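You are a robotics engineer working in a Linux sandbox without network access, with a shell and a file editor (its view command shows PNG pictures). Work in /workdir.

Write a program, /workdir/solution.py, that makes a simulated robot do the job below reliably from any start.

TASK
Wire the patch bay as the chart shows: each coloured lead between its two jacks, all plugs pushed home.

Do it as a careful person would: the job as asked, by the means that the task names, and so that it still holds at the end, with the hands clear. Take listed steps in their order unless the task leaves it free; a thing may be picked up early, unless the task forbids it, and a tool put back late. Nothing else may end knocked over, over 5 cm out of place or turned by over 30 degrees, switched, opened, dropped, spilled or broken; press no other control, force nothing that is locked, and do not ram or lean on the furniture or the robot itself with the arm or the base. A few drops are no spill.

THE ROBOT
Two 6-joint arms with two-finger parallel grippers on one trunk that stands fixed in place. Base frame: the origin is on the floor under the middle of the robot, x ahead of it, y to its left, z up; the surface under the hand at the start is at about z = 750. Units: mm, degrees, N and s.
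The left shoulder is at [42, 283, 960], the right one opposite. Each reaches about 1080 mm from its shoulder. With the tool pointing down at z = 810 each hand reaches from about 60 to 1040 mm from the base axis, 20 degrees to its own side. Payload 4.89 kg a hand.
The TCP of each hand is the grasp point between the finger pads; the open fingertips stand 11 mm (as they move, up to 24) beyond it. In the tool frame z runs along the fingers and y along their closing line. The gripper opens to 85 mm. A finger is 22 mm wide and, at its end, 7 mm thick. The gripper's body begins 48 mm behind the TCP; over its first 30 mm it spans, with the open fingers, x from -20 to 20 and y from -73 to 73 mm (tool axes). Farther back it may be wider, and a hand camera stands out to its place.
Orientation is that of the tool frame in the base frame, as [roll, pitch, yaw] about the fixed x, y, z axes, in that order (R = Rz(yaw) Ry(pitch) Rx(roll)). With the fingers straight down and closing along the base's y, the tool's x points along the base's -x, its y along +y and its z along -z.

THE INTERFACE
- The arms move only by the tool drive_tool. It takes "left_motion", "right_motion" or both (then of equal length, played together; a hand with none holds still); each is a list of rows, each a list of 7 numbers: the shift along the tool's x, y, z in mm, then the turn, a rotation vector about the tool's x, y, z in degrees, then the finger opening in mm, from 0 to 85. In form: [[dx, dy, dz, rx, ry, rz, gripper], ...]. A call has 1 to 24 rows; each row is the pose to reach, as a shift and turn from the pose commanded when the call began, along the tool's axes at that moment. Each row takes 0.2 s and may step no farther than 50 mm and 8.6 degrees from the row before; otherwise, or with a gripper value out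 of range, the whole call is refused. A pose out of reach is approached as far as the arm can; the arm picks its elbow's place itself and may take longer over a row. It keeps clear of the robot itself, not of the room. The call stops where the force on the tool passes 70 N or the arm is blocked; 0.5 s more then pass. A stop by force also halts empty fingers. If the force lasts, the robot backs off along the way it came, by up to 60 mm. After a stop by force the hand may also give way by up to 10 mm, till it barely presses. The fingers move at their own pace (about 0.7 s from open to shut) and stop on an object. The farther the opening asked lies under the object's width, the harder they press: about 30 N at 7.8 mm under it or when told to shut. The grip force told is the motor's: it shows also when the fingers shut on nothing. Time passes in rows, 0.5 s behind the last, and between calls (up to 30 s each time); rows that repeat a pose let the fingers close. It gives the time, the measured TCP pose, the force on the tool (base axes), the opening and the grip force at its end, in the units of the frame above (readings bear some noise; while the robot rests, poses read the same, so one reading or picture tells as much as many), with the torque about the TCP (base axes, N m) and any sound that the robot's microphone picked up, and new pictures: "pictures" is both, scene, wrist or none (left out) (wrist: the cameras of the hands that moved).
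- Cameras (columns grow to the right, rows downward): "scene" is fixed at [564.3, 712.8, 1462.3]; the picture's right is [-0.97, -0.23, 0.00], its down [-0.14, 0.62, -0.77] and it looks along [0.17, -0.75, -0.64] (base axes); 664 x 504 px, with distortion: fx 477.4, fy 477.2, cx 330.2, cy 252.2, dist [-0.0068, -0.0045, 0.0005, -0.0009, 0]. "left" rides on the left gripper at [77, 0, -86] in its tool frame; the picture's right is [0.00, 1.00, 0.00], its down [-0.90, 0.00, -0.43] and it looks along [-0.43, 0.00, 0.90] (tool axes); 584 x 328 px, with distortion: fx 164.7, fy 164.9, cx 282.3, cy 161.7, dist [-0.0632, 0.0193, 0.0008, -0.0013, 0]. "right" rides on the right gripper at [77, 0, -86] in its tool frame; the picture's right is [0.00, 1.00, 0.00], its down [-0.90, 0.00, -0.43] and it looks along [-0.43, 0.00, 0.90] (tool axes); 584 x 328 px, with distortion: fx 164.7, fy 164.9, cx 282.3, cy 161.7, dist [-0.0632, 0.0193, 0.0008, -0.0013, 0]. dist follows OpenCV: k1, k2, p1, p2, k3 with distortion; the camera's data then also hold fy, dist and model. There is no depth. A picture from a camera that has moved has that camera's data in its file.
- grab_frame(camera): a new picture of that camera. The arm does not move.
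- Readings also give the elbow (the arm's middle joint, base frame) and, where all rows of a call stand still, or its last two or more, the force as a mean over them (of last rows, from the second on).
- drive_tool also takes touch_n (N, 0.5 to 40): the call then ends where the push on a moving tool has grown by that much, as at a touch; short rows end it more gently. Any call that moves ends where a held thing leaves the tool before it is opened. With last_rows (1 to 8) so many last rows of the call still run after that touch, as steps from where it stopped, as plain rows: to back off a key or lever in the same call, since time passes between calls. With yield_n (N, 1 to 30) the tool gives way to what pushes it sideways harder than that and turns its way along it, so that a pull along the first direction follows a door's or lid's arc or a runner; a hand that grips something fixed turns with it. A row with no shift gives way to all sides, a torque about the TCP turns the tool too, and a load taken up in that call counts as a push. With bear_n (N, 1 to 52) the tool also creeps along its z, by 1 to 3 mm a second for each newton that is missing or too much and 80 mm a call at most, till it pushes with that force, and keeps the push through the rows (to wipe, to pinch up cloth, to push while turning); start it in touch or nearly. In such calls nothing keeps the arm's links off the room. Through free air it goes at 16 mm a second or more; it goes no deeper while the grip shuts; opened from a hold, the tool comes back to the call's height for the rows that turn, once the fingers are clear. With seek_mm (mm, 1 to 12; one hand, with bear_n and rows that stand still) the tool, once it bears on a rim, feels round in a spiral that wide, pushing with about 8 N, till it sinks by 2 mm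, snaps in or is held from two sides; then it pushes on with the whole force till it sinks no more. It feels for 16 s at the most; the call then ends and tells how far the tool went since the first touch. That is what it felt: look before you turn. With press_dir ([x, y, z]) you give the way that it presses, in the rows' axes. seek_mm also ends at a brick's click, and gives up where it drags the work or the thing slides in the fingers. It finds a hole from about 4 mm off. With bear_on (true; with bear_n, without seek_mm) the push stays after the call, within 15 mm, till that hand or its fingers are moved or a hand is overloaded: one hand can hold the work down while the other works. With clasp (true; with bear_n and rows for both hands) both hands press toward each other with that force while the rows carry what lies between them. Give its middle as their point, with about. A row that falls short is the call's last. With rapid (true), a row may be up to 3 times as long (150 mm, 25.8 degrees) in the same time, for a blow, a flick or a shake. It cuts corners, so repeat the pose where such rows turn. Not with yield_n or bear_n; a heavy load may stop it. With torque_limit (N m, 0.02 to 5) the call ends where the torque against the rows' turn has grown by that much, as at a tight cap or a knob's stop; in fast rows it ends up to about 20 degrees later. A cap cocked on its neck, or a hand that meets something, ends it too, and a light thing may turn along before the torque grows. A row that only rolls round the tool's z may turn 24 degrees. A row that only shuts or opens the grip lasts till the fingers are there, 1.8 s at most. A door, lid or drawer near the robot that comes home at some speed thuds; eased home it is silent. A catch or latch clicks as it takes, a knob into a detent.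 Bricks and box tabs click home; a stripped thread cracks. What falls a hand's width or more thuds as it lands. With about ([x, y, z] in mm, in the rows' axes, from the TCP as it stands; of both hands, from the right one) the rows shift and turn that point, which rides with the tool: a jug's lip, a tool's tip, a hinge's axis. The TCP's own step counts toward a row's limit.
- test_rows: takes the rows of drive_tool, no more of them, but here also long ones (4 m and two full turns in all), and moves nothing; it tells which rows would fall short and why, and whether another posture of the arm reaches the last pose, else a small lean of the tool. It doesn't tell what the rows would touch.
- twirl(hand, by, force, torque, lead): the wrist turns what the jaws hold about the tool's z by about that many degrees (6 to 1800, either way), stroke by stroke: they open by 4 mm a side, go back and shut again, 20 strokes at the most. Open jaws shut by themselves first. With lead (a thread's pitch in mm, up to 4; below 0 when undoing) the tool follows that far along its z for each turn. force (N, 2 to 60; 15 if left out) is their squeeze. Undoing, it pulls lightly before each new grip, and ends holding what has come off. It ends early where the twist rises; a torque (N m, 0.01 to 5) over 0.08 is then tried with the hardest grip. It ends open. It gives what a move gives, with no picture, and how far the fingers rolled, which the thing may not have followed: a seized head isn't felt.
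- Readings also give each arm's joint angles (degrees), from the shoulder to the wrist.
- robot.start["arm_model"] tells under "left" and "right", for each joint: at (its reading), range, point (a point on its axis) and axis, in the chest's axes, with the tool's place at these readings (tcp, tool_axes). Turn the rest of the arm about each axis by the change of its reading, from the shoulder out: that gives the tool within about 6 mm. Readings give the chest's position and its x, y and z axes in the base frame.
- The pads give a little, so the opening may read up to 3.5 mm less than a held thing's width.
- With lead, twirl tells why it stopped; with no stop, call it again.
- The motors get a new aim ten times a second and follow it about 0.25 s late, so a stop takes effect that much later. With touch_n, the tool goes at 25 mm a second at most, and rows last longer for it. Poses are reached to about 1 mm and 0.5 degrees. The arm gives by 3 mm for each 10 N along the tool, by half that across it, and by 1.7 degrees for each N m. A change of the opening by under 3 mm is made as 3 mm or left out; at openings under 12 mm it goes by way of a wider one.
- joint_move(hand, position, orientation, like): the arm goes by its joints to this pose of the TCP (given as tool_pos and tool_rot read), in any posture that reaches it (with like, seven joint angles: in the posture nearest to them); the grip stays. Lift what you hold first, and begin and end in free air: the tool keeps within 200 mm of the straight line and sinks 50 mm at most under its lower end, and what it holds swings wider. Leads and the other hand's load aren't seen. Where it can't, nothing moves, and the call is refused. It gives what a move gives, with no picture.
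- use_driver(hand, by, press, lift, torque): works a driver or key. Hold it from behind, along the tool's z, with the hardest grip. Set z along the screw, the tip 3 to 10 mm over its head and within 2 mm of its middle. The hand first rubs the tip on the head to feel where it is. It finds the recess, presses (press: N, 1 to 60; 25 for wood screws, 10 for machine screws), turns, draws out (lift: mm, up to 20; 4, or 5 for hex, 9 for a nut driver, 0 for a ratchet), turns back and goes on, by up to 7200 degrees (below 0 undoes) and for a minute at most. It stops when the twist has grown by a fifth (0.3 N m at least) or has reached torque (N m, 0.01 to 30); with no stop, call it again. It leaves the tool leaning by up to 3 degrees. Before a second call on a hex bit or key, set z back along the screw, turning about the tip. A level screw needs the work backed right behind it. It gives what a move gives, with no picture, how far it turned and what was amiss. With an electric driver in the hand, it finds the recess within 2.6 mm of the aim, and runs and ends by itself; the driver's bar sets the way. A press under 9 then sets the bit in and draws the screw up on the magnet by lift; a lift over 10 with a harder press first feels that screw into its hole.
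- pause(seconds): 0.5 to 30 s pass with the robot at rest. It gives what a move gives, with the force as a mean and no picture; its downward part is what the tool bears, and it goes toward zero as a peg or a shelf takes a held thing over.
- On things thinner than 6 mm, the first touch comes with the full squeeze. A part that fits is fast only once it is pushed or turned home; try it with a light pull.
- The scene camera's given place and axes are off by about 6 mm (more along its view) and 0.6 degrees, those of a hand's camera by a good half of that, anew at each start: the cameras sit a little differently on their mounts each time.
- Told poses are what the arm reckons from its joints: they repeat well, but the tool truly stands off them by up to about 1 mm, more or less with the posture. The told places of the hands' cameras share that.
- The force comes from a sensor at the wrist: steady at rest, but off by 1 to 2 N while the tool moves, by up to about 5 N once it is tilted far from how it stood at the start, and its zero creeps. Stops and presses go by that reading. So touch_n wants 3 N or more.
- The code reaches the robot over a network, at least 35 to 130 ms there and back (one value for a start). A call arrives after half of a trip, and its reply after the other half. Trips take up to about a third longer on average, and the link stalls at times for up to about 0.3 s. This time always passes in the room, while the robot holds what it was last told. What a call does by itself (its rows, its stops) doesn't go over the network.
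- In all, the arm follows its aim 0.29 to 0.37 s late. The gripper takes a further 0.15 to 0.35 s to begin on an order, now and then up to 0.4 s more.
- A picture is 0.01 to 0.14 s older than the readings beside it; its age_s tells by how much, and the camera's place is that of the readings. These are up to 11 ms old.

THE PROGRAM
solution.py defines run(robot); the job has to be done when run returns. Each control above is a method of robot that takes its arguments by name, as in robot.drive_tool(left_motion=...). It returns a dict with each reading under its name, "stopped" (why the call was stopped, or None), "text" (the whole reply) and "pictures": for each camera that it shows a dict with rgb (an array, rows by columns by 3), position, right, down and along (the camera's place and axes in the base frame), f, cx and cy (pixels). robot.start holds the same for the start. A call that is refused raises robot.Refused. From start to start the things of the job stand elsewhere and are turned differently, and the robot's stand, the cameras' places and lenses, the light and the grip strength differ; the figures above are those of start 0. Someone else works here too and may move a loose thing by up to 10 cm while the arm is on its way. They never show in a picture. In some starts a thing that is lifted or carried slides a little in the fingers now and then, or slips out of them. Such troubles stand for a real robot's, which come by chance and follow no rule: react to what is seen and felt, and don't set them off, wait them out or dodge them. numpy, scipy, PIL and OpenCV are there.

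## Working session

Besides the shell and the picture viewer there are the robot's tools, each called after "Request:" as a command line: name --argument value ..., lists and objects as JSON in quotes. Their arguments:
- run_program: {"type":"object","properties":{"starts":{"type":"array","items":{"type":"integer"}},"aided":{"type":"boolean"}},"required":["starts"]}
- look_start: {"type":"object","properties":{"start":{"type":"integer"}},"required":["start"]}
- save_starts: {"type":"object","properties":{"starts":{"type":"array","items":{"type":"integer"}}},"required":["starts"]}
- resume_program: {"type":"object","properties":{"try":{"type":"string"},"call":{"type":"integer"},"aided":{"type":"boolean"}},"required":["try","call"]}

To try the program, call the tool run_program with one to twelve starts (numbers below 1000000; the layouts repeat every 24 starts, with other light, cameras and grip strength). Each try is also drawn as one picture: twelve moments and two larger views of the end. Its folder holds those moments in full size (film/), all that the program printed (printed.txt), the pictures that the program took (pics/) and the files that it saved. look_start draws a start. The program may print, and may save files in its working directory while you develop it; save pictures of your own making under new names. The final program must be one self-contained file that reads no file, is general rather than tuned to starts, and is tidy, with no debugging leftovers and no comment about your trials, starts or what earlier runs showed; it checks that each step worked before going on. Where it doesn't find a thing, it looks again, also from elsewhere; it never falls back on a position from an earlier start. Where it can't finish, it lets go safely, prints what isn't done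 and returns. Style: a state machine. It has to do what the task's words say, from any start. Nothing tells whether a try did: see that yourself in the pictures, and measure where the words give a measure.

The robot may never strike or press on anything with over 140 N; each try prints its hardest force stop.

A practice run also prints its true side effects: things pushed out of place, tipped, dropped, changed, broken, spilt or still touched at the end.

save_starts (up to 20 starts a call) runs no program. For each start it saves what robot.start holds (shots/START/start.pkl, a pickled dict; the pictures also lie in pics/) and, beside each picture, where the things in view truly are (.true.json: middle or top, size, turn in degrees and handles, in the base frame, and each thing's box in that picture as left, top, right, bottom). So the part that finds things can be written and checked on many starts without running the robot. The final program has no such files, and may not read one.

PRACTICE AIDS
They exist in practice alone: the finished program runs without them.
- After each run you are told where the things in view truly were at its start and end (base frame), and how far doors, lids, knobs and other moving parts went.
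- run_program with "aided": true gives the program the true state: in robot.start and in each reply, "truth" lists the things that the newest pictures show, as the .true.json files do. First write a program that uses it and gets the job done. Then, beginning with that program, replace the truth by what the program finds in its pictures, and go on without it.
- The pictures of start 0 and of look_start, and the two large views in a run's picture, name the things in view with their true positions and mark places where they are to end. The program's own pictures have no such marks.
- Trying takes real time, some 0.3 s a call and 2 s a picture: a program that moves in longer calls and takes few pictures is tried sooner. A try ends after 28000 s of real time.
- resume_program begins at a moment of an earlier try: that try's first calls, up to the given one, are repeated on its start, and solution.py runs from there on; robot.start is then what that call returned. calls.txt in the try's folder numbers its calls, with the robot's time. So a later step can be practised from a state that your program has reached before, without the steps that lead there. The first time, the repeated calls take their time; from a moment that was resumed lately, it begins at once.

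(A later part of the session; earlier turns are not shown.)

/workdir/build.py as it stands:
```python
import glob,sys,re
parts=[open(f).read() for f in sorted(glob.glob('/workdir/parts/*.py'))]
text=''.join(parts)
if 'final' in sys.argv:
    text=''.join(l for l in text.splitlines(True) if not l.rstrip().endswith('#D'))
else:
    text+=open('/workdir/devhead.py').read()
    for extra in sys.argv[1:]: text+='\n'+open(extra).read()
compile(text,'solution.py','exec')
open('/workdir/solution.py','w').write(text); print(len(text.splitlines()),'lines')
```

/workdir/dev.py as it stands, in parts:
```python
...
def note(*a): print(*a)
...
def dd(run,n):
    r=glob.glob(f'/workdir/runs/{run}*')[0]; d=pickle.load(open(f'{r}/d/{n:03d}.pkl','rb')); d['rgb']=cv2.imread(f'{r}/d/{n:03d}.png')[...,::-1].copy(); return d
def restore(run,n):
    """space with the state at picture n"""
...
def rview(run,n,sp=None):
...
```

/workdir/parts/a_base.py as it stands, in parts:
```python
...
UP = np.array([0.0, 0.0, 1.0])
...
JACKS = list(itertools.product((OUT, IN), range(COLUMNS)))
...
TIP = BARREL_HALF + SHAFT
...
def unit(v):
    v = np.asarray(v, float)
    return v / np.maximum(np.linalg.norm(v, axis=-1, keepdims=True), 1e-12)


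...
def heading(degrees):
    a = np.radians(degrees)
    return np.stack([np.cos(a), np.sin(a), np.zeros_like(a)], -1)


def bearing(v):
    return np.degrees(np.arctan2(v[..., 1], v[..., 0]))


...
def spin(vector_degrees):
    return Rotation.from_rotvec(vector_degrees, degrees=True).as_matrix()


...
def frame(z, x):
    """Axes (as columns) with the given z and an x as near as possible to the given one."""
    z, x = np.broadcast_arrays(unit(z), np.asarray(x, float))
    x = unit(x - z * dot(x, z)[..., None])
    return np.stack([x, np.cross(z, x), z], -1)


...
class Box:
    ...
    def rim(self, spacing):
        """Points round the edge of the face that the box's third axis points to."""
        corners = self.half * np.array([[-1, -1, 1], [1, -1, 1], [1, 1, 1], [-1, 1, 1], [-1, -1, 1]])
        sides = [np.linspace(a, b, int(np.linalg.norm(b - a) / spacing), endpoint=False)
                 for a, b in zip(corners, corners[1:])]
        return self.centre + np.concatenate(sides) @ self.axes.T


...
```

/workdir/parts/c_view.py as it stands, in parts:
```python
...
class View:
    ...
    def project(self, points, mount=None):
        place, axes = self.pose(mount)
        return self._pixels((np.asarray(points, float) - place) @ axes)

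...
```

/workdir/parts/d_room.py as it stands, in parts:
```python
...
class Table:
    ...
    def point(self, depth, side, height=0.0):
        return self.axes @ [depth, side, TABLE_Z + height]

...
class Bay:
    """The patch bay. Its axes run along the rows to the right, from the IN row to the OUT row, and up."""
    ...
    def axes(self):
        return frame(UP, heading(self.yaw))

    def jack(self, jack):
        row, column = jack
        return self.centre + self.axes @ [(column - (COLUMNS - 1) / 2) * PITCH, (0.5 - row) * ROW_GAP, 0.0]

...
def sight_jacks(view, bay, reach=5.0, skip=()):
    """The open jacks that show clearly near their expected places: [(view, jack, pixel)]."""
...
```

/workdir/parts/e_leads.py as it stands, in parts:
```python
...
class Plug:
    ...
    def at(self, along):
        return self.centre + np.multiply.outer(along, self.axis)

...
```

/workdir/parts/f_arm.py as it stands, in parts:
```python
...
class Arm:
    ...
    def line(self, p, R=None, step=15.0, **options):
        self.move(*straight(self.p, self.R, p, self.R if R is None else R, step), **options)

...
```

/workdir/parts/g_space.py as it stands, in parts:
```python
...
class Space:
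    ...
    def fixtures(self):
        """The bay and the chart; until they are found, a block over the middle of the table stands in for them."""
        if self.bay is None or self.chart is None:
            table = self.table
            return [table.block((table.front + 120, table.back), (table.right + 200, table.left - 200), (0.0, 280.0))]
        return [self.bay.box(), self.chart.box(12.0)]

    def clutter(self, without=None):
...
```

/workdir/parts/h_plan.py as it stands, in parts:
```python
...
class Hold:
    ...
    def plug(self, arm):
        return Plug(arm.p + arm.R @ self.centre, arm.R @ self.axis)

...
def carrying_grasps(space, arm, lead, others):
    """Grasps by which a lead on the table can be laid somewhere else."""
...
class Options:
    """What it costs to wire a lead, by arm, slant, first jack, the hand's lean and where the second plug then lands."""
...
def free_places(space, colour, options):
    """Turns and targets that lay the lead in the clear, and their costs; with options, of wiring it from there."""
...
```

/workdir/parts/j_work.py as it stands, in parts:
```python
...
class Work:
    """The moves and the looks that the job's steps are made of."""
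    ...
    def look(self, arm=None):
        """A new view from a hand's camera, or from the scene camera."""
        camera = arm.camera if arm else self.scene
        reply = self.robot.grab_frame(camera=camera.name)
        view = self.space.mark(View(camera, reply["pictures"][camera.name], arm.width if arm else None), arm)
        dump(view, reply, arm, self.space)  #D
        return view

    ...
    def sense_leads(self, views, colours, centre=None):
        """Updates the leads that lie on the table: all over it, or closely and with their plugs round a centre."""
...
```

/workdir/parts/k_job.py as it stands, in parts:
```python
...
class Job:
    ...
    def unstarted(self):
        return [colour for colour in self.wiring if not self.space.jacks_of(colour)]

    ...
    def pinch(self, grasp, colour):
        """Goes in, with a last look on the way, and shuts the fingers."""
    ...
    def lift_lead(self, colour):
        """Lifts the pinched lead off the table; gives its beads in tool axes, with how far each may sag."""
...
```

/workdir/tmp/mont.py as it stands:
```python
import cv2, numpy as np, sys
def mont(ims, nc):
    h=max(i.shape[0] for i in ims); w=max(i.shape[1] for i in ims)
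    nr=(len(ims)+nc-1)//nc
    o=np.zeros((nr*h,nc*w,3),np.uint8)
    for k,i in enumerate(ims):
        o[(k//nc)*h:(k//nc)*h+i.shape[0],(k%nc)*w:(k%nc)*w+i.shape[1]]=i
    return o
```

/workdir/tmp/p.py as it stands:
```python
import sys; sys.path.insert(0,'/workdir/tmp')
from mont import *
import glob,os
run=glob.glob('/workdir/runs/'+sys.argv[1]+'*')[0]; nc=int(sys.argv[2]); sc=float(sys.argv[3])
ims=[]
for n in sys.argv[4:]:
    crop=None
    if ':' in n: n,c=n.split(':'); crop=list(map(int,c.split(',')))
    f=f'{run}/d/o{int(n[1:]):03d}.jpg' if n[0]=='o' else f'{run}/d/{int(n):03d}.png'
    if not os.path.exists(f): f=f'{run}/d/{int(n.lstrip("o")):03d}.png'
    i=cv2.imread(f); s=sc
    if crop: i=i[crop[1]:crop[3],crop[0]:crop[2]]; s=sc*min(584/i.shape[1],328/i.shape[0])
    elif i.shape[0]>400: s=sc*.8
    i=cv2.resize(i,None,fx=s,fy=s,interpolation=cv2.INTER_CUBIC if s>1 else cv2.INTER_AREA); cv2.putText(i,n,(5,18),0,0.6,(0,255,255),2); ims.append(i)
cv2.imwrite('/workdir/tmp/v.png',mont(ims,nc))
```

```bash
cd /workdir && cat > tmp/x_hang.py <<'E'
class Job(Job):
    def choose_lead(self):
        self.colour={0:'red',1:'white',2:'green'}[int(abs(self.work.robot.start['left_tool_pos'][2]*10))%3]
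        view=self.work.look(); self.work.sense_leads([view],self.unstarted())
        if self.setbacks[self.colour]>1: return None
        return self.find_lead
    def take_first(self,grasp):
        self.pinch(grasp,self.colour); arm=grasp.arm; H=self.hold
        self.lift_lead(self.colour)
        def rec(tag):
            r=self.work.robot.grab_frame(camera='scene'); A=H.plug(arm)
            ps=[t for t in r['truth'] if t['name']==self.colour+' plug']; ld=[t for t in r['truth'] if t['name']==self.colour+' lead']
            F=frame(UP,heading(lean))
            cv2.imwrite(f'h_{tag}.png',r['pictures']['scene']['rgb'][...,::-1])
            note('HANG',tag,[(((np.array(t['centre'])-A.centre)@F).round().tolist(),t['tilt']) for t in ps+ld if 'tilt' in t],[((np.array(t['centre'])-A.centre)@F).round().tolist() for t in ld])
        lean=bearing(-arm.R[:,2]); note('side',self.side)
        rec('lift80'); arm.line(arm.p+UP*100); rec('lift180'); arm.line(arm.p+UP*80); rec('lift260')
        c=H.plug(arm).centre; R0=arm.R.copy(); w=np.cross(H.plug(arm).axis,-UP)
        def pose(R): arm.line(c-R@H.centre,R)
        for a in (30,60,75,90): pose(spin(unit(w)*a)@R0); rec(f'up{a}')
        R1=arm.R.copy()
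        for name,ax in (('x',heading(lean)),('y',heading(lean+90))):
            for a in (15,30,45,0,-15,-30,-45,0):
                pose(spin(ax*a)@R1); rec(f'{name}{a}')
        for d in (heading(lean)*120,heading(lean+90)*120):
            arm.line(arm.p+d,step=40); rec('fast'); arm.line(arm.p-d,step=40); rec('back')
        for k in range(9):
            arm.line(arm.p-UP*30,step=8); rec(f'down{k}_tipz{H.plug(arm).at(TIP)[2]-750:.0f}')
            if H.plug(arm).at(TIP)[2]<790: break
        return None
E
python3 build.py tmp/x_hang.py; python3 - <<'E'
import pickle
for s in range(24):
    st=pickle.load(open(f'/workdir/shots/{s}/start.pkl','rb')); print(s,int(abs(st['left_tool_pos'][2]*10))%3,end='; ')
E
```

```text
2086 lines
0 0; 1 0; 2 2; 3 0; 4 1; 5 1; 6 2; 7 0; 8 1; 9 0; 10 2; 11 0; 12 0; 13 2; 14 2; 15 1; 16 2; 17 1; 18 2; 19 2; 20 0; 21 0; 22 2; 23 2; 
```

Request:
run_program --starts '[9,4,14]' --aided true

```text
start 9: the program ran to its end; ended at 219 s after 140 calls; force stops 0; side effects: red patch a is still touched; picture: runs/011_start9/film.png
truly, at the start (base frame, mm): red lead middle [682.0, 97.0, 762.0]; red plug middle [667.0, 189.0, 757.0], turned 177.0 degrees; red plug middle [707.0, 188.0, 757.0], turned 177.0 degrees; blue lead middle [734.0, -500.0, 762.0]; blue plug middle [824.0, -524.0, 757.0], turned 64.0 degrees; blue plug middle [807.0, -560.0, 757.0], turned 64.0 degrees; yellow lead middle [826.0, -475.0, 762.0]; yellow plug middle [918.0, -464.0, 757.0], turned 86.0 degrees; yellow plug middle [916.0, -504.0, 757.0], turned 86.0 degrees; green lead middle [932.0, 302.0, 762.0]; green plug middle [840.0, 285.0, 757.0], turned -91.0 degrees; green plug middle [840.0, 325.0, 757.0], turned -91.0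 degrees; white lead middle [981.0, 167.0, 762.0]; white plug middle [902.0, 119.0, 757.0], turned -70.0 degrees; white plug middle [888.0, 156.0, 757.0], turned -70.0 degrees; purple lead middle [754.0, -375.0, 762.0]
truly, at the end (base frame, mm): red lead middle [703.0, 122.0, 883.0]; red plug middle [733.0, 121.0, 800.0], turned 68.0 degrees; red plug middle [693.0, 119.0, 786.0], turned 70.0 degrees; blue lead middle [734.0, -500.0, 762.0]; blue plug middle [824.0, -524.0, 757.0], turned 64.0 degrees; blue plug middle [807.0, -560.0, 757.0], turned 64.0 degrees; yellow lead middle [826.0, -475.0, 762.0]; yellow plug middle [918.0, -464.0, 757.0], turned 86.0 degrees; yellow plug middle [916.0, -504.0, 757.0], turned 86.0 degrees; green lead middle [932.0, 302.0, 762.0]; green plug middle [840.0, 285.0, 757.0], turned -91.0 degrees; green plug middle [840.0, 325.0, 757.0], turned -91.0 degrees; white lead middle [981.0, 167.0, 762.0]; white plug middle [902.0, 119.0, 757.0], turned -70.0 degrees; white plug middle [888.0, 156.0, 757.0], turned -70.0 degrees; purple lead middle [754.0, -375.0, 762.0]

start 4: the program ran to its end; ended at 229 s after 138 calls; force stops 0; side effects: none; picture: runs/011_start4/film.png
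truly, at the start (base frame, mm): red lead middle [630.0, 243.0, 762.0]; red plug middle [663.0, 330.0, 757.0], turned 148.0 degrees; red plug middle [697.0, 309.0, 757.0], turned 148.0 degrees; blue lead middle [695.0, -524.0, 762.0]; blue plug middle [788.0, -519.0, 757.0], turned 81.0 degrees; blue plug middle [783.0, -558.0, 757.0], turned 81.0 degrees; yellow lead middle [859.0, -411.0, 762.0]; yellow plug middle [952.0, -414.0, 757.0], turned 77.0 degrees; yellow plug middle [943.0, -453.0, 757.0], turned 77.0 degrees; green lead middle [882.0, 301.0, 761.0]; green plug middle [790.0, 285.0, 757.0], turned -91.0 degrees; green plug middle [790.0, 325.0, 757.0], turned -91.0 degrees; white lead middle [831.0, 229.0, 761.0]; white plug middle [750.0, 183.0, 757.0], turned -71.0 degrees; white plug middle [736.0, 221.0, 757.0], turned -71.0 degrees; purple lead middle [617.0, -357.0, 762.0]
truly, at the end (base frame, mm): red lead middle [630.0, 243.0, 762.0]; red plug middle [663.0, 330.0, 757.0], turned 148.0 degrees; red plug middle [697.0, 309.0, 757.0], turned 148.0 degrees; blue lead middle [695.0, -524.0, 762.0]; blue plug middle [788.0, -519.0, 757.0], turned 81.0 degrees; blue plug middle [783.0, -558.0, 757.0], turned 81.0 degrees; yellow lead middle [859.0, -411.0, 762.0]; yellow plug middle [952.0, -414.0, 757.0], turned 77.0 degrees; yellow plug middle [943.0, -453.0, 757.0], turned 77.0 degrees; green lead middle [882.0, 301.0, 761.0]; green plug middle [790.0, 285.0, 757.0], turned -91.0 degrees; green plug middle [790.0, 325.0, 757.0], turned -91.0 degrees; white lead middle [615.0, 25.0, 758.0]; white plug middle [653.0, 124.0, 757.0], turned 147.0 degrees; white plug middle [720.0, 28.0, 758.0], turned 102.0 degrees; purple lead middle [617.0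, -357.0, 762.0]
Setback (white): the plug is not where it was
Setback (white): the arm fell short

start 14: the program ran to its end; ended at 188 s after 132 calls; force stops 0; side effects: green patch b is still touched; picture: runs/011_start14/film.png
truly, at the start (base frame, mm): red lead middle [644.0, 108.0, 762.0]; red plug middle [643.0, 201.0, 757.0], turned 169.0 degrees; red plug middle [682.0, 194.0, 757.0], turned 169.0 degrees; blue lead middle [875.0, -563.0, 762.0]; blue plug middle [967.0, -580.0, 757.0], turned 67.0 degrees; blue plug middle [952.0, -617.0, 757.0], turned 68.0 degrees; yellow lead middle [700.0, -507.0, 762.0]; yellow plug middle [791.0, -490.0, 757.0], turned 89.0 degrees; yellow plug middle [792.0, -530.0, 757.0], turned 89.0 degrees; green lead middle [882.0, 253.0, 762.0]; green plug middle [790.0, 235.0, 757.0], turned -91.0 degrees; green plug middle [790.0, 275.0, 757.0], turned -91.0 degrees; white lead middle [872.0, 140.0, 762.0]; white plug middle [779.0, 131.0, 757.0], turned -95.0 degrees; white plug middle [782.0, 170.0, 757.0], turned -95.0 degrees; purple lead middle [628.0, -338.0, 762.0]
truly, at the end (base frame, mm): red lead middle [647.0, 107.0, 757.0]; red plug middle [645.0, 201.0, 757.0], turned 169.0 degrees; red plug middle [683.0, 192.0, 761.0], turned 152.0 degrees; blue lead middle [875.0, -563.0, 762.0]; blue plug middle [967.0, -580.0, 757.0], turned 67.0 degrees; blue plug middle [952.0, -617.0, 757.0], turned 68.0 degrees; yellow lead middle [700.0, -507.0, 762.0]; yellow plug middle [791.0, -490.0, 757.0], turned 89.0 degrees; yellow plug middle [792.0, -530.0, 757.0], turned 89.0 degrees; green lead middle [686.0, 300.0, 890.0]; green plug middle [688.0, 296.0, 787.0], turned -39.0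 degrees; green plug middle [699.0, 339.0, 817.0], turned -42.0 degrees; white lead middle [872.0, 140.0, 762.0]; white plug middle [779.0, 131.0, 757.0], turned -95.0 degrees; white plug middle [782.0, 170.0, 757.0], turned -95.0 degrees; purple lead middle [628.0, -338.0, 762.0]
```

```bash
cd /workdir && for s in 9 14; do grep -E "HANG|side" runs/011_start$s/log.txt | cut -d']' -f2- | sed 's/\.0//g' | cut -c1-120; done; tmp/lg 011_start4 60 400 170| grep -v HANG; grep HANG runs/011_start4/log.txt | cut -d']' -f2- | sed 's/\.0//g' | cut -c1-120
```

```text
 side -88.4250704815894
 HANG lift80 [([-7, -0, -0], 90), ([47, 106, -107], 68)] [[93, 23, -39]]
 HANG lift180 [([-7, 0, 0], 90), ([83, 44, -183], 23)] [[94, 4, -61]]
 HANG lift260 [([-7, 0, 0], 90), ([92, 38, -195], 19)] [[92, -0, -67]]
 HANG up30 [([-6, -0, -3], 61), ([78, 44, -134], 20)] [[93, 18, -16]]
 HANG up60 [([-3, -0, -6], 31), ([50, 43, -80], 15)] [[62, 36, 31]]
 HANG up75 [([-1, -0, -7], 16), ([26, 45, -64], 12)] [[31, 43, 47]]
 HANG up90 [([-0, -0, -8], 1), ([-12, 43, -61], 11)] [[-10, 43, 50]]
 HANG x15 [([0, 2, -6], 15), ([-13, 28, -46], 7)] [[-12, 20, 61]]
 HANG x30 [([0, 3, -7], 15), ([-11, 21, -45], 9)] [[-12, 17, 62]]
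 HANG x45 [([-0, 2, -7], 16), ([-13, 22, -45], 8)] [[-12, 17, 62]]
 HANG x0 [([-0, 1, -6], 1), ([-9, 41, -59], 11)] [[-7, 42, 52]]
 HANG x-15 [([1, -2, -7], 15), ([-5, 57, -78], 13)] [[-4, 62, 37]]
 HANG x-30 [([0, -4, -6], 29), ([-6, 70, -98], 13)] [[-2, 76, 21]]
 HANG x-45 [([-0, -5, -5], 45), ([-5, 76, -121], 14)] [[-1, 87, 1]]
 HANG x0 [([0, 0, -7], 1), ([-9, 46, -60], 10)] [[-7, 43, 51]]
 HANG y15 [([-2, 0, -7], 15), ([21, 45, -63], 13)] [[30, 43, 47]]
 HANG y30 [([-3, -0, -6], 31), ([49, 44, -81], 15)] [[62, 37, 31]]
 HANG y45 [([-5, 0, -5], 45), ([69, 42, -107], 17)] [[83, 27, 9]]
 HANG y0 [([-0, 0, -7], 1), ([-11, 44, -60], 10)] [[-10, 42, 51]]
 HANG y-15 [([2, -0, -7], 14), ([-28, 43, -70], 8)] [[-36, 40, 44]]
 HANG y-30 [([4, -0, -6], 29), ([-46, 47, -87], 7)] [[-53, 41, 30]]
 HANG y-45 [([5, 0, -5], 39), ([-53, 44, -98], 8)] [[-63, 41, 20]]
 HANG y0 [([-0, 0, -7], 1), ([8, 42, -58], 9)] [[-0, 43, 52]]
 HANG fast [([0, -0, -8], 1), ([-10, 47, -61], 10)] [[-7, 43, 51]]
 HANG back [([1, -0, -7], 1), ([12, 49, -60], 6)] [[0, 45, 51]]
 HANG fast [([-0, 0, -7], 1), ([-5, 51, -63], 8)] [[-7, 45, 50]]
 HANG back [([-0, -0, -8], 1), ([-7, 36, -59], 12)] [[-8, 40, 51]]
 HANG down0_tipz222 [([0, -0, -7], 1), ([-12, 51, -61], 9)] [[-9, 44, 51]]
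 HANG down1_tipz192 [([0, -0, -7], 1), ([-11, 44, -62], 10)] [[-9, 43, 50]]
 HANG down2_tipz162 [([-0, -0, -8], 1), ([-13, 51, -58], 9)] [[-9, 43, 53]]
 HANG down3_tipz132 [([0, 0, -7], 1), ([-11, 42, -62], 11)] [[-10, 42, 50]]
 HANG down4_tipz102 [([0, 0, -7], 1), ([-10, 43, -62], 10)] [[-9, 43, 50]]
 HANG down5_tipz71 [([-0, -0, -7], 1), ([-12, 49, -60], 9)] [[-9, 43, 52]]
 HANG down6_tipz42 [([-0, -0, -8], 1), ([-9, 40, -52], 12)] [[-8, 40, 56]]
 HANG down7_tipz11 [([-1, -0, -7], 1), ([-7, 39, -21], 13)] [[-3, 30, 76]]
 side 89.97968011467019
 HANG lift80 [([39, -84, -99], 64), ([-12, -0, 3], 96)] [[93, -16, -31]]
 HANG lift180 [([79, -34, -182], 17), ([-12, -1, 2], 96)] [[95, -7, -56]]
 HANG lift260 [([83, -27, -195], 12), ([-12, -1, 3], 95)] [[93, -3, -63]]
 HANG up30 [([80, -33, -144], 12), ([-11, 0, -3], 65)] [[92, -16, -19]]
 HANG up60 [([52, -41, -94], 10), ([-7, -0, -9], 36)] [[64, -35, 23]]
 HANG up75 [([30, -46, -76], 9), ([-6, -0, -10], 21)] [[37, -44, 39]]
 HANG up90 [([-4, -49, -71], 8), ([-3, 0, -12], 6)] [[-4, -49, 42]]
 HANG x15 [([-1, -61, -91], 10), ([-2, 3, -11], 15)] [[-3, -65, 27]]
 HANG x30 [([2, -69, -113], 11), ([-2, 6, -10], 30)] [[-2, -78, 9]]
 HANG x45 [([2, -76, -134], 11), ([-3, 9, -8], 45)] [[-3, -86, -9]]
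 HANG x0 [([1, -49, -74], 9), ([-2, 0, -12], 6)] [[-2, -51, 39]]
 HANG x-15 [([0, -32, -55], 7), ([-1, -3, -11], 16)] [[0, -28, 53]]
 HANG x-30 [([9, -7, -42], 4), ([-3, -6, -10], 31)] [[8, -1, 61]]
 HANG x-45 [([7, 29, -41], 3), ([-2, -9, -9], 46)] [[8, 40, 56]]
 HANG x0 [([-3, -50, -76], 8), ([-3, -0, -12], 6)] [[-3, -51, 39]]
 HANG y15 [([32, -45, -82], 9), ([-6, 0, -11], 21)] [[35, -46, 34]]
 HANG y30 [([51, -44, -98], 10), ([-8, 0, -9], 36)] [[61, -40, 20]]
 HANG y45 [([66, -40, -120], 11), ([-9, -0, -7], 51)] [[79, -30, 1]]
 HANG y0 [([-3, -50, -76], 8), ([-2, -0, -12], 6)] [[-3, -51, 38]]
 HANG y-15 [([-30, -49, -86], 9), ([1, -0, -12], 9)] [[-37, -46, 30]]
 HANG y-30 [([-46, -47, -103], 11), ([5, -0, -12], 24)] [[-60, -40, 14]]
 HANG y-45 [([-50, -50, -121], 13), ([7, 0, -9], 39)] [[-71, -39, -3]]
 HANG y0 [([-44, -55, -66], 5), ([-2, -0, -12], 6)] [[-40, -40, 44]]
 HANG fast [([-46, -50, -66], 5), ([-2, 0, -12], 6)] [[-41, -39, 44]]
 HANG back [([-38, -54, -65], 7), ([-2, 0, -12], 6)] [[-40, -39, 45]]
 HANG fast [([-32, -60, -65], 9), ([-2, 0, -12], 6)] [[-38, -41, 44]]
 HANG back [([-35, -54, -65], 8), ([-2, 0, -11], 6)] [[-39, -41, 45]]
 HANG down0_tipz213 [([-39, -55, -66], 6), ([-2, 0, -12], 6)] [[-39, -41, 44]]
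 HANG down1_tipz183 [([-37, -55, -65], 7), ([-2, 0, -11], 6)] [[-38, -41, 45]]
 HANG down2_tipz153 [([-38, -54, -66], 7), ([-2, 0, -12], 6)] [[-39, -40, 44]]
 HANG down3_tipz123 [([-37, -54, -66], 7), ([-2, 0, -12], 6)] [[-39, -40, 44]]
 HANG down4_tipz93 [([-37, -54, -66], 7), ([-2, 0, -12], 6)] [[-39, -40, 44]]
 HANG down5_tipz63 [([-38, -54, -66], 7), ([-2, 0, -12], 6)] [[-39, -40, 44]]
 HANG down6_tipz33 [([2, -44, -42], 9), ([-2, 0, -12], 6)] [[-1, -41, 61]]
[ 70.6 c32 p13] align [-5. -4. 0.] 0.043
[ 70.6 c33 p14] STATE find_lead white
[ 85.2 c39 p17] direct 1000.0 least 1.5 None None None
[ 85.2 c39 p17] move 2.8
[ 85.2 c39 p17] STATE move_lead white
[ 85.2 c39 p17] grasp left plug 58 True 0.8 [744. 225. 757.] to [643. 4. 778.]
[ 93.0 c41 p18] last look [7.3 2.3 0. ] 0.0 0.73 | TRUE along -7.7 off [-0.3 0.9 -0. ] ang 0.4
[ 93.0 c41 p18] SETBACK the plug is not where it was
[ 93.0 c42 p19] STATE find_lead white
[ 103.0 c48 p22] direct 1000.0 least 1.5 None None None
[ 103.0 c48 p22] move 2.6
[ 103.0 c48 p22] STATE move_lead white
[ 103.0 c48 p22] grasp left plug 55 False 0.6 [745. 226. 759.] to [695. 128. 778.]
[ 115.8 c51 p23] last look [ 0.2 -0.1 0.1] 0.3 0.94 | TRUE along -1.2 off [-0.5 1.5 1.9] ang 0.6
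[ 122.8 c55 p23] width 13.6 27.6 [-0.7 -0.7 -0.2] [ 0. -0.4 0.6]
[ 147.4 c65 p24] STATE find_lead white
[ 161.3 c72 p27] direct 2.0 least 1.5 ('right', 35.0, 0.5, array([ 0., -0., -1.])) (0, 4) 270.0
[ 161.3 c72 p27] STATE take_first white
[ 171.2 c75 p28] last look [-2.5 0.6 0. ] 0.2 0.94 | TRUE along 2.1 off [-0.8 0.1 0. ] ang 0.4
[ 177.2 c78 p28] width 14.1 26.7 [-0.5 0. -0. ] [ 2.4 -0.3 0.2]
[ 180.5 c80 p28] side -85.57450145215815
[ 216.8 c130 p28] SETBACK the arm fell short
 HANG lift80 [([-7, 0, -0], 90), ([24, 67, -103], 70)] [[91, 16, -35]]
 HANG lift180 [([-7, 0, -0], 90), ([82, 42, -183], 26)] [[96, 3, -60]]
 HANG lift260 [([-7, -0, -0], 92), ([96, 33, -207], 18)] [[92, -3, -73]]
 HANG up30 [([-6, 0, -3], 62), ([85, 41, -150], 18)] [[96, 13, -25]]
 HANG up60 [([-4, -0, -6], 32), ([52, 44, -90], 17)] [[67, 34, 25]]
 HANG up75 [([-3, -1, -6], 26), ([42, 42, -81], 15)] [[55, 37, 34]]
 HANG up90 [([-3, -0, -7], 25), ([46, 45, -80], 14)] [[56, 36, 35]]
 HANG x15 [([-3, 2, -7], 29), ([50, 27, -68], 15)] [[60, 15, 42]]
 HANG x30 [([-3, 4, -6], 38), ([54, 5, -62], 16)] [[63, -12, 42]]
 HANG x45 [([-3, 5, -5], 49), ([56, -22, -64], 15)] [[60, -39, 36]]
 HANG x0 [([-3, -1, -6], 25), ([46, 43, -81], 14)] [[56, 36, 34]]
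 HANG x-15 [([-3, 0, -7], 25), ([44, 44, -81], 15)] [[55, 37, 34]]
 HANG x-30 [([-4, 0, -7], 26), ([43, 45, -80], 15)] [[56, 37, 35]]
 HANG x-45 [([-3, -0, -7], 26), ([43, 46, -79], 15)] [[55, 38, 35]]
 HANG x0 [([-3, -1, -7], 26), ([45, 45, -81], 15)] [[56, 36, 34]]
 HANG y15 [([-4, 0, -6], 40), ([74, 38, -109], 14)] [[83, 23, 10]]
 HANG y30 [([-6, 0, -4], 55), ([82, 41, -137], 18)] [[93, 17, -14]]
 HANG y45 [([-7, 0, -2], 70), ([91, 37, -168], 18)] [[97, 6, -40]]
 HANG y0 [([-3, -0, -6], 26), ([48, 40, -82], 14)] [[58, 35, 34]]
 HANG y-15 [([-3, -0, -7], 26), ([48, 45, -82], 14)] [[57, 36, 33]]
 HANG y-30 [([-3, 1, -7], 25), ([43, 44, -81], 15)] [[56, 36, 34]]
 HANG y-45 [([-3, 0, -7], 24), ([42, 44, -80], 15)] [[55, 37, 35]]
 HANG y0 [([-3, 0, -7], 26), ([45, 44, -82], 15)] [[57, 36, 33]]
 HANG fast [([-3, 0, -7], 25), ([52, 42, -86], 14)] [[61, 34, 30]]
 HANG back [([-4, -0, -7], 26), ([50, 44, -84], 14)] [[60, 34, 32]]
```

```bash
cd /workdir && python3 tmp/p.py 010_start14 2 1 o39 o40 42 43 o45 o46 o65 o66
```

```text
(no output)
```

View /workdir/tmp/v.png

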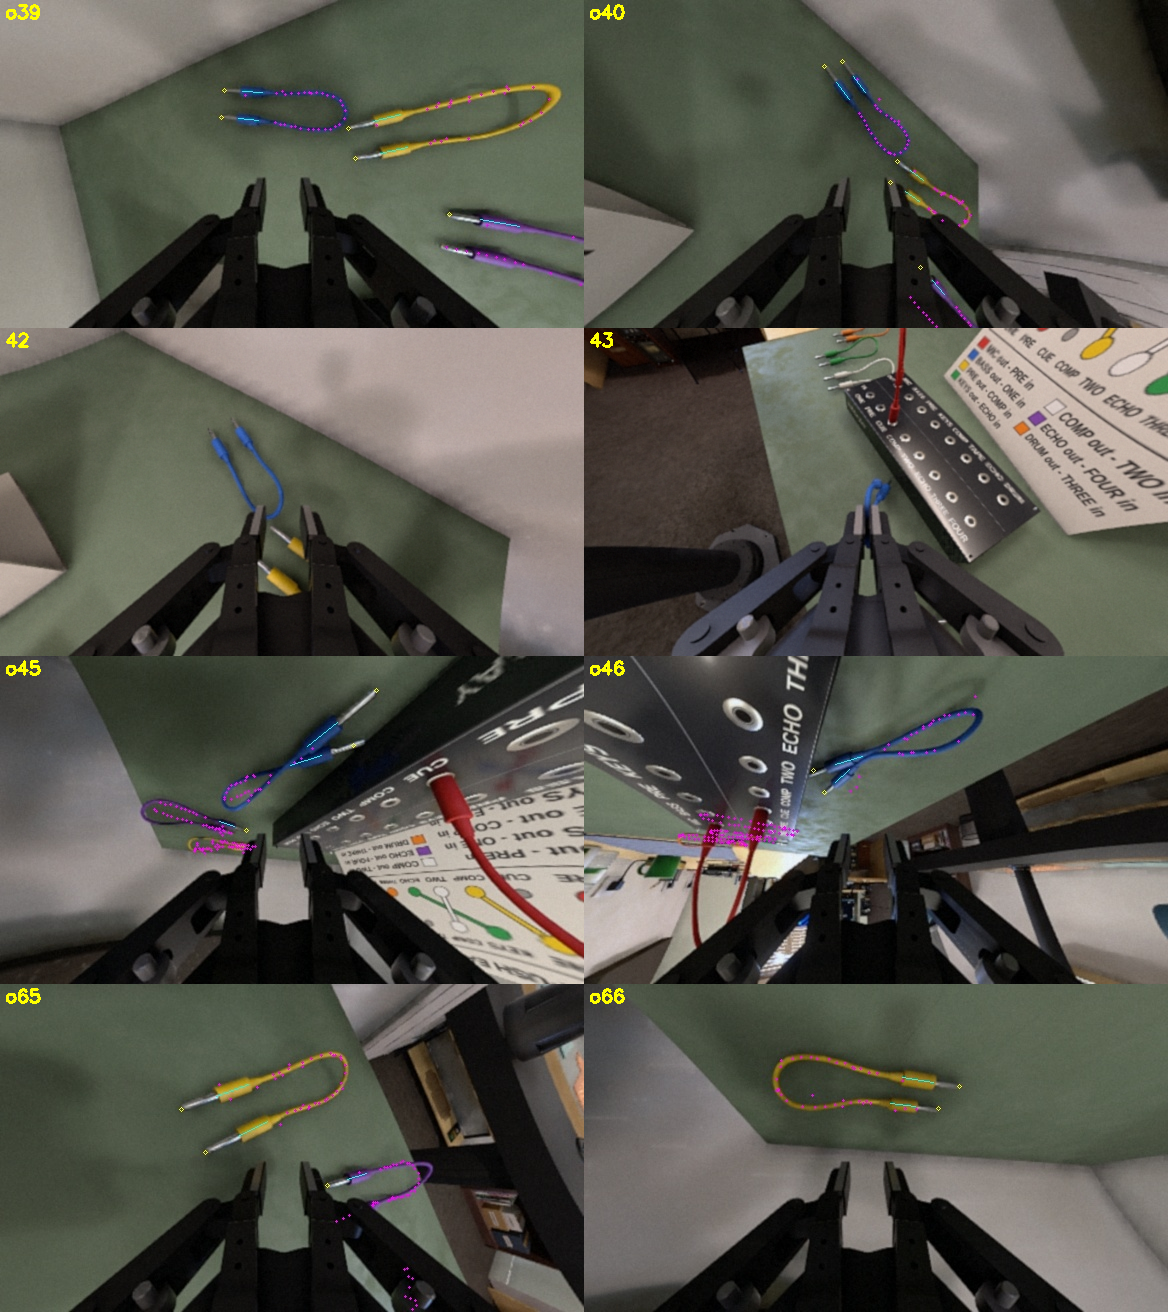

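```bash
cd /workdir && cat > tmp/t5.py <<'E'
from dev import *
from exp import plugs
for run in ('010_start14','010_start0','011_start4','011_start9'):
  for ns in (range(3,8),range(8,13)):
    vs=[rview(run,n) for n in ns]; bay=Bay(*dd(run,13)['bay']); m=dd(run,ns[-1]+1); 
    cam=vs[0].camera; cam.mount=dd(run,ns[-1])['mount']
    for v in vs: v.camera=cam
    S=[sight_jacks(v,bay,7.) for v in vs]; f0=vs[0].focal.copy()
    def mis(x,free):
        x=x*free; B=Bay(bay.centre+x[:3],bay.yaw+x[3]); out=[x[4:10]/np.r_[3.5,3.5,3.5,.4,.4,.4]*.1,x[10:13]*.01]
        for k,(v,g) in enumerate(zip(vs,S)):
            v.focal=f0*(1+x[10]/100); own=x[13+6*k:19+6*k]
            P=np.array([B.jack(j) for _,j,_ in g]); P=B.centre+((P-B.centre)@B.axes*[1+x[11]/100,1+x[12]/100,1])@B.axes.T
            e=v.project(P,x[4:10]+own*np.r_[.8,.8,.8,.15,.15,.15])-[p for _,_,p in g]; out+=[np.arcsinh(e.ravel()/.4),own*2]
        return np.concatenate(out)
    print(run,vs[0].d['cam'],[len(g) for g in S],f0,vs[0].dist)
    for name,on in (('base',[]),('height',[2]),('focal',[10]),('pitch',[11,12]),('all',[2,10,11,12])):
        free=np.ones(13+30); free[[2,10,11,12]]=0; free[on]=1
        r=optimize.least_squares(mis,np.zeros(43),args=(free,)); x=r.x*free
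        print(f'   {name:7s} cost {r.cost:6.1f} bay',(bay.centre+x[:3]).round(1),'mount',x[4:10].round(2),'f/pitch/gap %',x[10:13].round(2))
E
./py tmp/t5.py
```

```text
010_start14 right [15, 16, 12, 12, 15] [164.7 164.9] [-0.0632  0.0193  0.0008 -0.0013  0.    ]
   base    cost   13.3 bay [ 843.2 -118.6  802. ] mount [-0.47  1.13 -5.56 -0.21  0.14 -0.1 ] f/pitch/gap % [ 0.  0. -0.]
   height  cost   13.2 bay [ 843.2 -118.6  801.8] mount [-0.47  1.04 -5.45 -0.21  0.13 -0.1 ] f/pitch/gap % [-0. -0. -0.]
   focal   cost   13.2 bay [ 843.2 -118.6  802. ] mount [-0.49  1.11 -5.36 -0.22  0.14 -0.1 ] f/pitch/gap % [-0.14 -0.   -0.  ]
   pitch   cost   12.3 bay [ 843.3 -118.6  802. ] mount [-0.51  0.87 -4.29 -0.17  0.18 -0.15] f/pitch/gap % [-0.   -0.67 -0.88]
   all     cost   12.0 bay [ 843.3 -118.6  801.9] mount [-0.56  0.8  -3.99 -0.19  0.2  -0.15] f/pitch/gap % [-0.22 -0.61 -0.86]
010_start14 left [15, 15, 15, 16, 14] [164.7 164.9] [-0.0632  0.0193  0.0008 -0.0013  0.    ]
   base    cost   12.6 bay [ 844.7 -117.6  802. ] mount [-1.11  0.9  -8.29  0.37  0.02 -0.12] f/pitch/gap % [ 0. -0. -0.]
   height  cost   12.6 bay [ 844.7 -117.6  802. ] mount [-1.11  0.88 -8.28  0.37  0.02 -0.12] f/pitch/gap % [-0.  0. -0.]
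   focal   cost   12.6 bay [ 844.7 -117.6  802. ] mount [-1.11  0.92 -8.38  0.37  0.02 -0.11] f/pitch/gap % [ 0.06 -0.   -0.  ]
   pitch   cost   11.3 bay [ 844.8 -117.5  802. ] mount [-1.09  0.01 -5.24  0.39  0.03 -0.12] f/pitch/gap % [ 0.   -1.62 -1.78]
   all     cost   11.3 bay [ 844.8 -117.5  801.8] mount [-1.09 -0.13 -5.01  0.39  0.02 -0.12] f/pitch/gap % [ 0.03 -1.69 -1.84]
010_start0 right [13, 15, 14, 13, 14] [164.7 164.9] [-0.0632  0.0193  0.0008 -0.0013  0.    ]
   base    cost   13.4 bay [ 859.6 -102.2  802. ] mount [ 1.76 -1.86  2.66 -0.09  0.04 -0.19] f/pitch/gap % [ 0. -0. -0.]
   height  cost   13.0 bay [ 859.5 -102.1  802.4] mount [ 1.75 -1.64  2.38 -0.08  0.05 -0.19] f/pitch/gap % [0. 0. 0.]
   focal   cost   13.4 bay [ 859.6 -102.2  802. ] mount [ 1.75 -1.82  2.51 -0.07  0.05 -0.2 ] f/pitch/gap % [0.12 0.   0.  ]
   pitch   cost   12.3 bay [ 859.6 -102.1  802. ] mount [ 1.7  -2.5   4.62 -0.09  0.04 -0.21] f/pitch/gap % [-0.   -1.16 -1.38]
   all     cost   11.8 bay [ 859.5 -102.   802.4] mount [ 1.69 -2.23  4.14 -0.08  0.05 -0.21] f/pitch/gap % [ 0.06 -1.09 -1.32]
010_start0 left [15, 15, 9, 15, 13] [164.7 164.9] [-0.0632  0.0193  0.0008 -0.0013  0.    ]
   base    cost   11.2 bay [ 858.5 -104.2  802. ] mount [-0.5   0.19 -1.59 -0.12  0.39  0.22] f/pitch/gap % [ 0.  0. -0.]
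   height  cost   11.1 bay [ 858.5 -104.3  801.8] mount [-0.49  0.05 -1.41 -0.12  0.39  0.23] f/pitch/gap % [-0. -0. -0.]
   focal   cost   10.6 bay [ 858.5 -104.3  802. ] mount [-0.54  0.3  -2.2  -0.07  0.4   0.25] f/pitch/gap % [ 0.43 -0.   -0.  ]
   pitch   cost   11.1 bay [ 858.4 -104.2  802. ] mount [-0.5   0.36 -2.08 -0.12  0.39  0.23] f/pitch/gap % [-0.    0.3   0.24]
   all     cost   10.5 bay [ 858.5 -104.3  801.7] mount [-0.53  0.22 -2.23 -0.07  0.39  0.25] f/pitch/gap % [0.44 0.13 0.12]
011_start4 right [14, 14, 11, 15, 12] [164.7 164.9] [-0.0632  0.0193  0.0008 -0.0013  0.    ]
   base    cost   12.4 bay [841.6 -55.9 802. ] mount [ 2.7   2.81 -7.88 -0.12 -0.21  0.19] f/pitch/gap % [0. 0. 0.]
   height  cost   12.4 bay [841.6 -55.9 802.2] mount [ 2.69  2.89 -7.98 -0.12 -0.2   0.18] f/pitch/gap % [ 0. -0.  0.]
   focal   cost   12.4 bay [841.6 -55.9 802. ] mount [ 2.7   2.79 -7.83 -0.12 -0.21  0.19] f/pitch/gap % [-0.03 -0.   -0.  ]
   pitch   cost   11.2 bay [841.6 -55.9 802. ] mount [ 2.7   2.59 -6.77 -0.08 -0.2   0.16] f/pitch/gap % [ 0.   -0.54 -0.84]
   all     cost   11.1 bay [841.6 -55.9 802.2] mount [ 2.68  2.74 -6.95 -0.09 -0.19  0.16] f/pitch/gap % [-0.08 -0.46 -0.78]
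011_start4 left [13, 13, 16, 14, 12] [164.7 164.9] [-0.0632  0.0193  0.0008 -0.0013  0.    ]
   base    cost   13.2 bay [843.3 -53.7 802. ] mount [ 1.24  1.63 -4.32 -0.54  0.08 -0.14] f/pitch/gap % [-0. -0.  0.]
   height  cost   13.2 bay [843.3 -53.7 801.9] mount [ 1.24  1.58 -4.26 -0.54  0.08 -0.14] f/pitch/gap % [ 0.  0. -0.]
   focal   cost   12.8 bay [843.3 -53.6 802. ] mount [ 1.13  1.74 -4.76 -0.5   0.12 -0.15] f/pitch/gap % [ 0.32 -0.    0.  ]
   pitch   cost   12.3 bay [843.3 -53.7 802. ] mount [ 1.19  1.4  -3.5  -0.53  0.11 -0.17] f/pitch/gap % [ 0.   -0.43 -0.67]
   all     cost   12.0 bay [843.3 -53.7 801.9] mount [ 1.11  1.24 -3.2  -0.49  0.14 -0.17] f/pitch/gap % [ 0.31 -0.84 -1.05]
011_start9 right [14, 16, 12, 13, 12] [164.7 164.9] [-0.0632  0.0193  0.0008 -0.0013  0.    ]
   base    cost   17.7 bay [ 871.1 -109.7  802. ] mount [ 1.55 -1.56  6.05 -0.13  0.05 -0.11] f/pitch/gap % [-0.  0. -0.]
   height  cost   17.1 bay [ 871.1 -109.8  802.5] mount [ 1.55 -1.29  5.7  -0.13  0.06 -0.12] f/pitch/gap % [0. 0. 0.]
   focal   cost   17.7 bay [ 871.1 -109.7  802. ] mount [ 1.52 -1.52  5.92 -0.12  0.06 -0.12] f/pitch/gap % [ 0.1 -0.   0. ]
   pitch   cost   17.3 bay [ 871.1 -109.7  802. ] mount [ 1.54 -1.48  6.14 -0.11  0.05 -0.11] f/pitch/gap % [ 0.   -0.01 -0.2 ]
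   all     cost   16.6 bay [ 871.1 -109.8  802.5] mount [ 1.53 -1.18  5.76 -0.1   0.06 -0.13] f/pitch/gap % [ 0.04 -0.03 -0.24]
011_start9 left [13, 12, 16, 15, 15] [164.7 164.9] [-0.0632  0.0193  0.0008 -0.0013  0.    ]
   base    cost   12.0 bay [ 871.  -112.2  802. ] mount [ 0.17  1.42  1.    0.07 -0.01  0.14] f/pitch/gap % [-0.  0.  0.]
   height  cost   11.6 bay [ 871.1 -112.3  801.6] mount [ 0.2   1.25  1.3   0.06 -0.01  0.14] f/pitch/gap % [ 0. -0. -0.]
   focal   cost   12.0 bay [ 871.  -112.2  802. ] mount [ 0.17  1.41  1.08  0.06 -0.    0.13] f/pitch/gap % [-0.05  0.    0.  ]
   pitch   cost   11.0 bay [ 871.  -112.2  802. ] mount [ 0.13  0.75  2.84  0.06 -0.01  0.16] f/pitch/gap % [-0.   -0.99 -1.19]
   all     cost   10.5 bay [ 871.2 -112.3  801.6] mount [ 0.16  0.48  3.41  0.05 -0.01  0.16] f/pitch/gap % [-0.02 -1.11 -1.3 ]
```

```bash
cd /workdir && cat >> dev.py <<'E'
W={'red': [(0, 0), (1, 1)], 'blue': [(0, 1), (1, 0)], 'yellow': [(0, 2), (1, 3)], 'green': [(0, 3), (1, 5)], 'white': [(0, 4), (1, 4)], 'purple': [(0, 6), (1, 7)], 'orange': [(0, 7), (1, 6)]}
BGR={'red':(0,0,255),'blue':(255,80,0),'yellow':(0,230,230),'green':(0,180,0),'white':(255,255,255),'purple':(200,0,160),'orange':(0,130,255)}
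def topmap(sp,extra=(),sc=1.0):
    T=sp.table; im=np.full((int(760*sc),int(1400*sc),3),60,np.uint8)
    def px(p): q=np.asarray(p)@T.axes; return int((T.left+30-q[1])*sc),int((T.front+680-q[0])*sc)
    cv2.rectangle(im,px(T.point(T.front,T.left)),px(T.point(T.back,T.right)),(90,110,90),-1)
    for b in sp.fixtures():
        for p in b.rim(4.): cv2.circle(im,px(p),1,(0,0,0),-1)
    for j in JACKS: cv2.circle(im,px(sp.bay.jack(j)),int(6*sc),BGR.get(sp.seated.get(j),(150,150,150)),-1 if j in sp.seated else 1)
    for c,l in sp.lying.items():
        for b in l.beads: cv2.circle(im,px(b[:3]),int(b[3]*sc),BGR[c],1)
    for p in extra: cv2.circle(im,px(p),2,(255,0,255),-1)
    return im
def dump(*a): pass
def show(*a): pass
def against(*a): return ''
def fake_work(sp):
    w=Work.__new__(Work); w.space=sp; w.arms=sp.arms; return w
E
cat > tmp/t6.py <<'E'
from dev import *
ims=[]
for n,c in ((47,'blue'),(67,'yellow')):
    sp=restore('010_start14',n); o=Options(sp,c,W[c]); lead=sp.lying[c]
    t,g,cost=free_places(sp,c,o); print(c,len(lead.cord),len(lead.plugs),'places',len(cost),np.sort(cost)[:3])
    for a in sp.arms:
        gs=carrying_grasps(sp,a,lead,sp.clutter(c)); print(a.name,len(gs))
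    print(lead.cord.round(1).tolist())
    ims.append(topmap(sp,g,.8))
cv2.imwrite('tmp/v.png',mont(ims,1))
E
./py tmp/t6.py
```

```text
blue 28 2 places 1373 [6.43906143 6.49717166 6.49717166]
left 0
right 0
[[683.4, -224.0, 756.5, 5.7], [709.5, -180.1, 774.1, 5.7], [715.5, -168.1, 762.2, 5.7], [689.4, -216.0, 753.1, 4.2], [697.5, -200.0, 754.4, 4.2], [703.5, -190.1, 779.3, 3.0], [681.4, -232.0, 765.5, 3.0], [693.4, -208.0, 753.0, 3.0], [709.5, -196.1, 767.4, 2.5], [679.4, -216.0, 776.9, 2.5], [711.5, -190.1, 767.8, 2.5], [717.5, -176.1, 764.8, 2.5], [689.4, -230.0, 767.0, 2.5], [721.5, -130.1, 770.6, 2.5], [701.5, -184.0, 756.6, 2.5], [697.5, -192.0, 753.1, 2.5], [703.5, -204.1, 765.1, 2.5], [721.5, -106.1, 776.2, 2.5], [683.4, -238.0, 754.7, 2.5], [719.5, -118.1, 777.1, 2.5], [701.4, -210.0, 765.1, 2.5], [695.4, -222.0, 765.4, 2.5], [699.5, -174.0, 765.0, 2.5], [699.4, -216.0, 765.6, 2.5], [685.5, -190.0, 769.0, 2.5], [693.5, -180.0, 765.0, 2.5], [707.4, -212.1, 773.0, 2.5], [681.5, -196.0, 769.5, 2.5]]
yellow 36 2 places 1517 [2.1535637  2.15360079 2.17489389]
left 0
right 0
[[671.9, -525.5, 777.0, 7.0], [657.9, -519.5, 775.3, 7.0], [683.9, -527.5, 774.8, 6.7], [693.9, -529.5, 770.6, 6.5], [703.9, -529.5, 767.2, 6.5], [719.9, -529.5, 762.3, 6.5], [651.9, -509.5, 771.9, 4.8], [729.9, -529.6, 758.8, 4.5], [737.9, -529.6, 758.6, 4.5], [651.9, -501.5, 766.8, 4.5], [725.9, -487.6, 756.2, 4.5], [711.9, -485.5, 755.0, 4.5], [647.9, -527.5, 762.9, 4.2], [741.9, -489.6, 756.3, 4.2], [641.9, -531.5, 754.9, 4.2], [673.9, -485.5, 754.8, 3.0], [665.9, -487.5, 755.1, 3.0], [655.9, -493.5, 759.0, 3.0], [733.9, -487.6, 758.6, 2.5], [703.9, -485.5, 754.7, 2.5], [681.9, -485.5, 753.2, 2.5], [697.9, -483.5, 754.9, 2.5], [687.9, -483.5, 754.8, 2.5], [717.9, -489.5, 753.1, 2.5], [719.9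, -483.5, 761.4, 2.5], [741.9, -523.6, 765.1, 2.5], [711.9, -523.5, 773.1, 2.5], [733.9, -523.6, 766.4, 2.5], [677.9, -535.5, 753.9, 2.5], [767.9, -517.6, 775.7, 2.5], [789.9, -539.6, 753.0, 2.5], [711.9, -535.5, 755.8, 2.5], [791.9, -517.6, 770.1, 2.5], [761.9, -481.6, 770.1, 2.5], [657.9, -487.5, 759.3, 2.5], [645.9, -519.5, 765.1, 2.5]]
```

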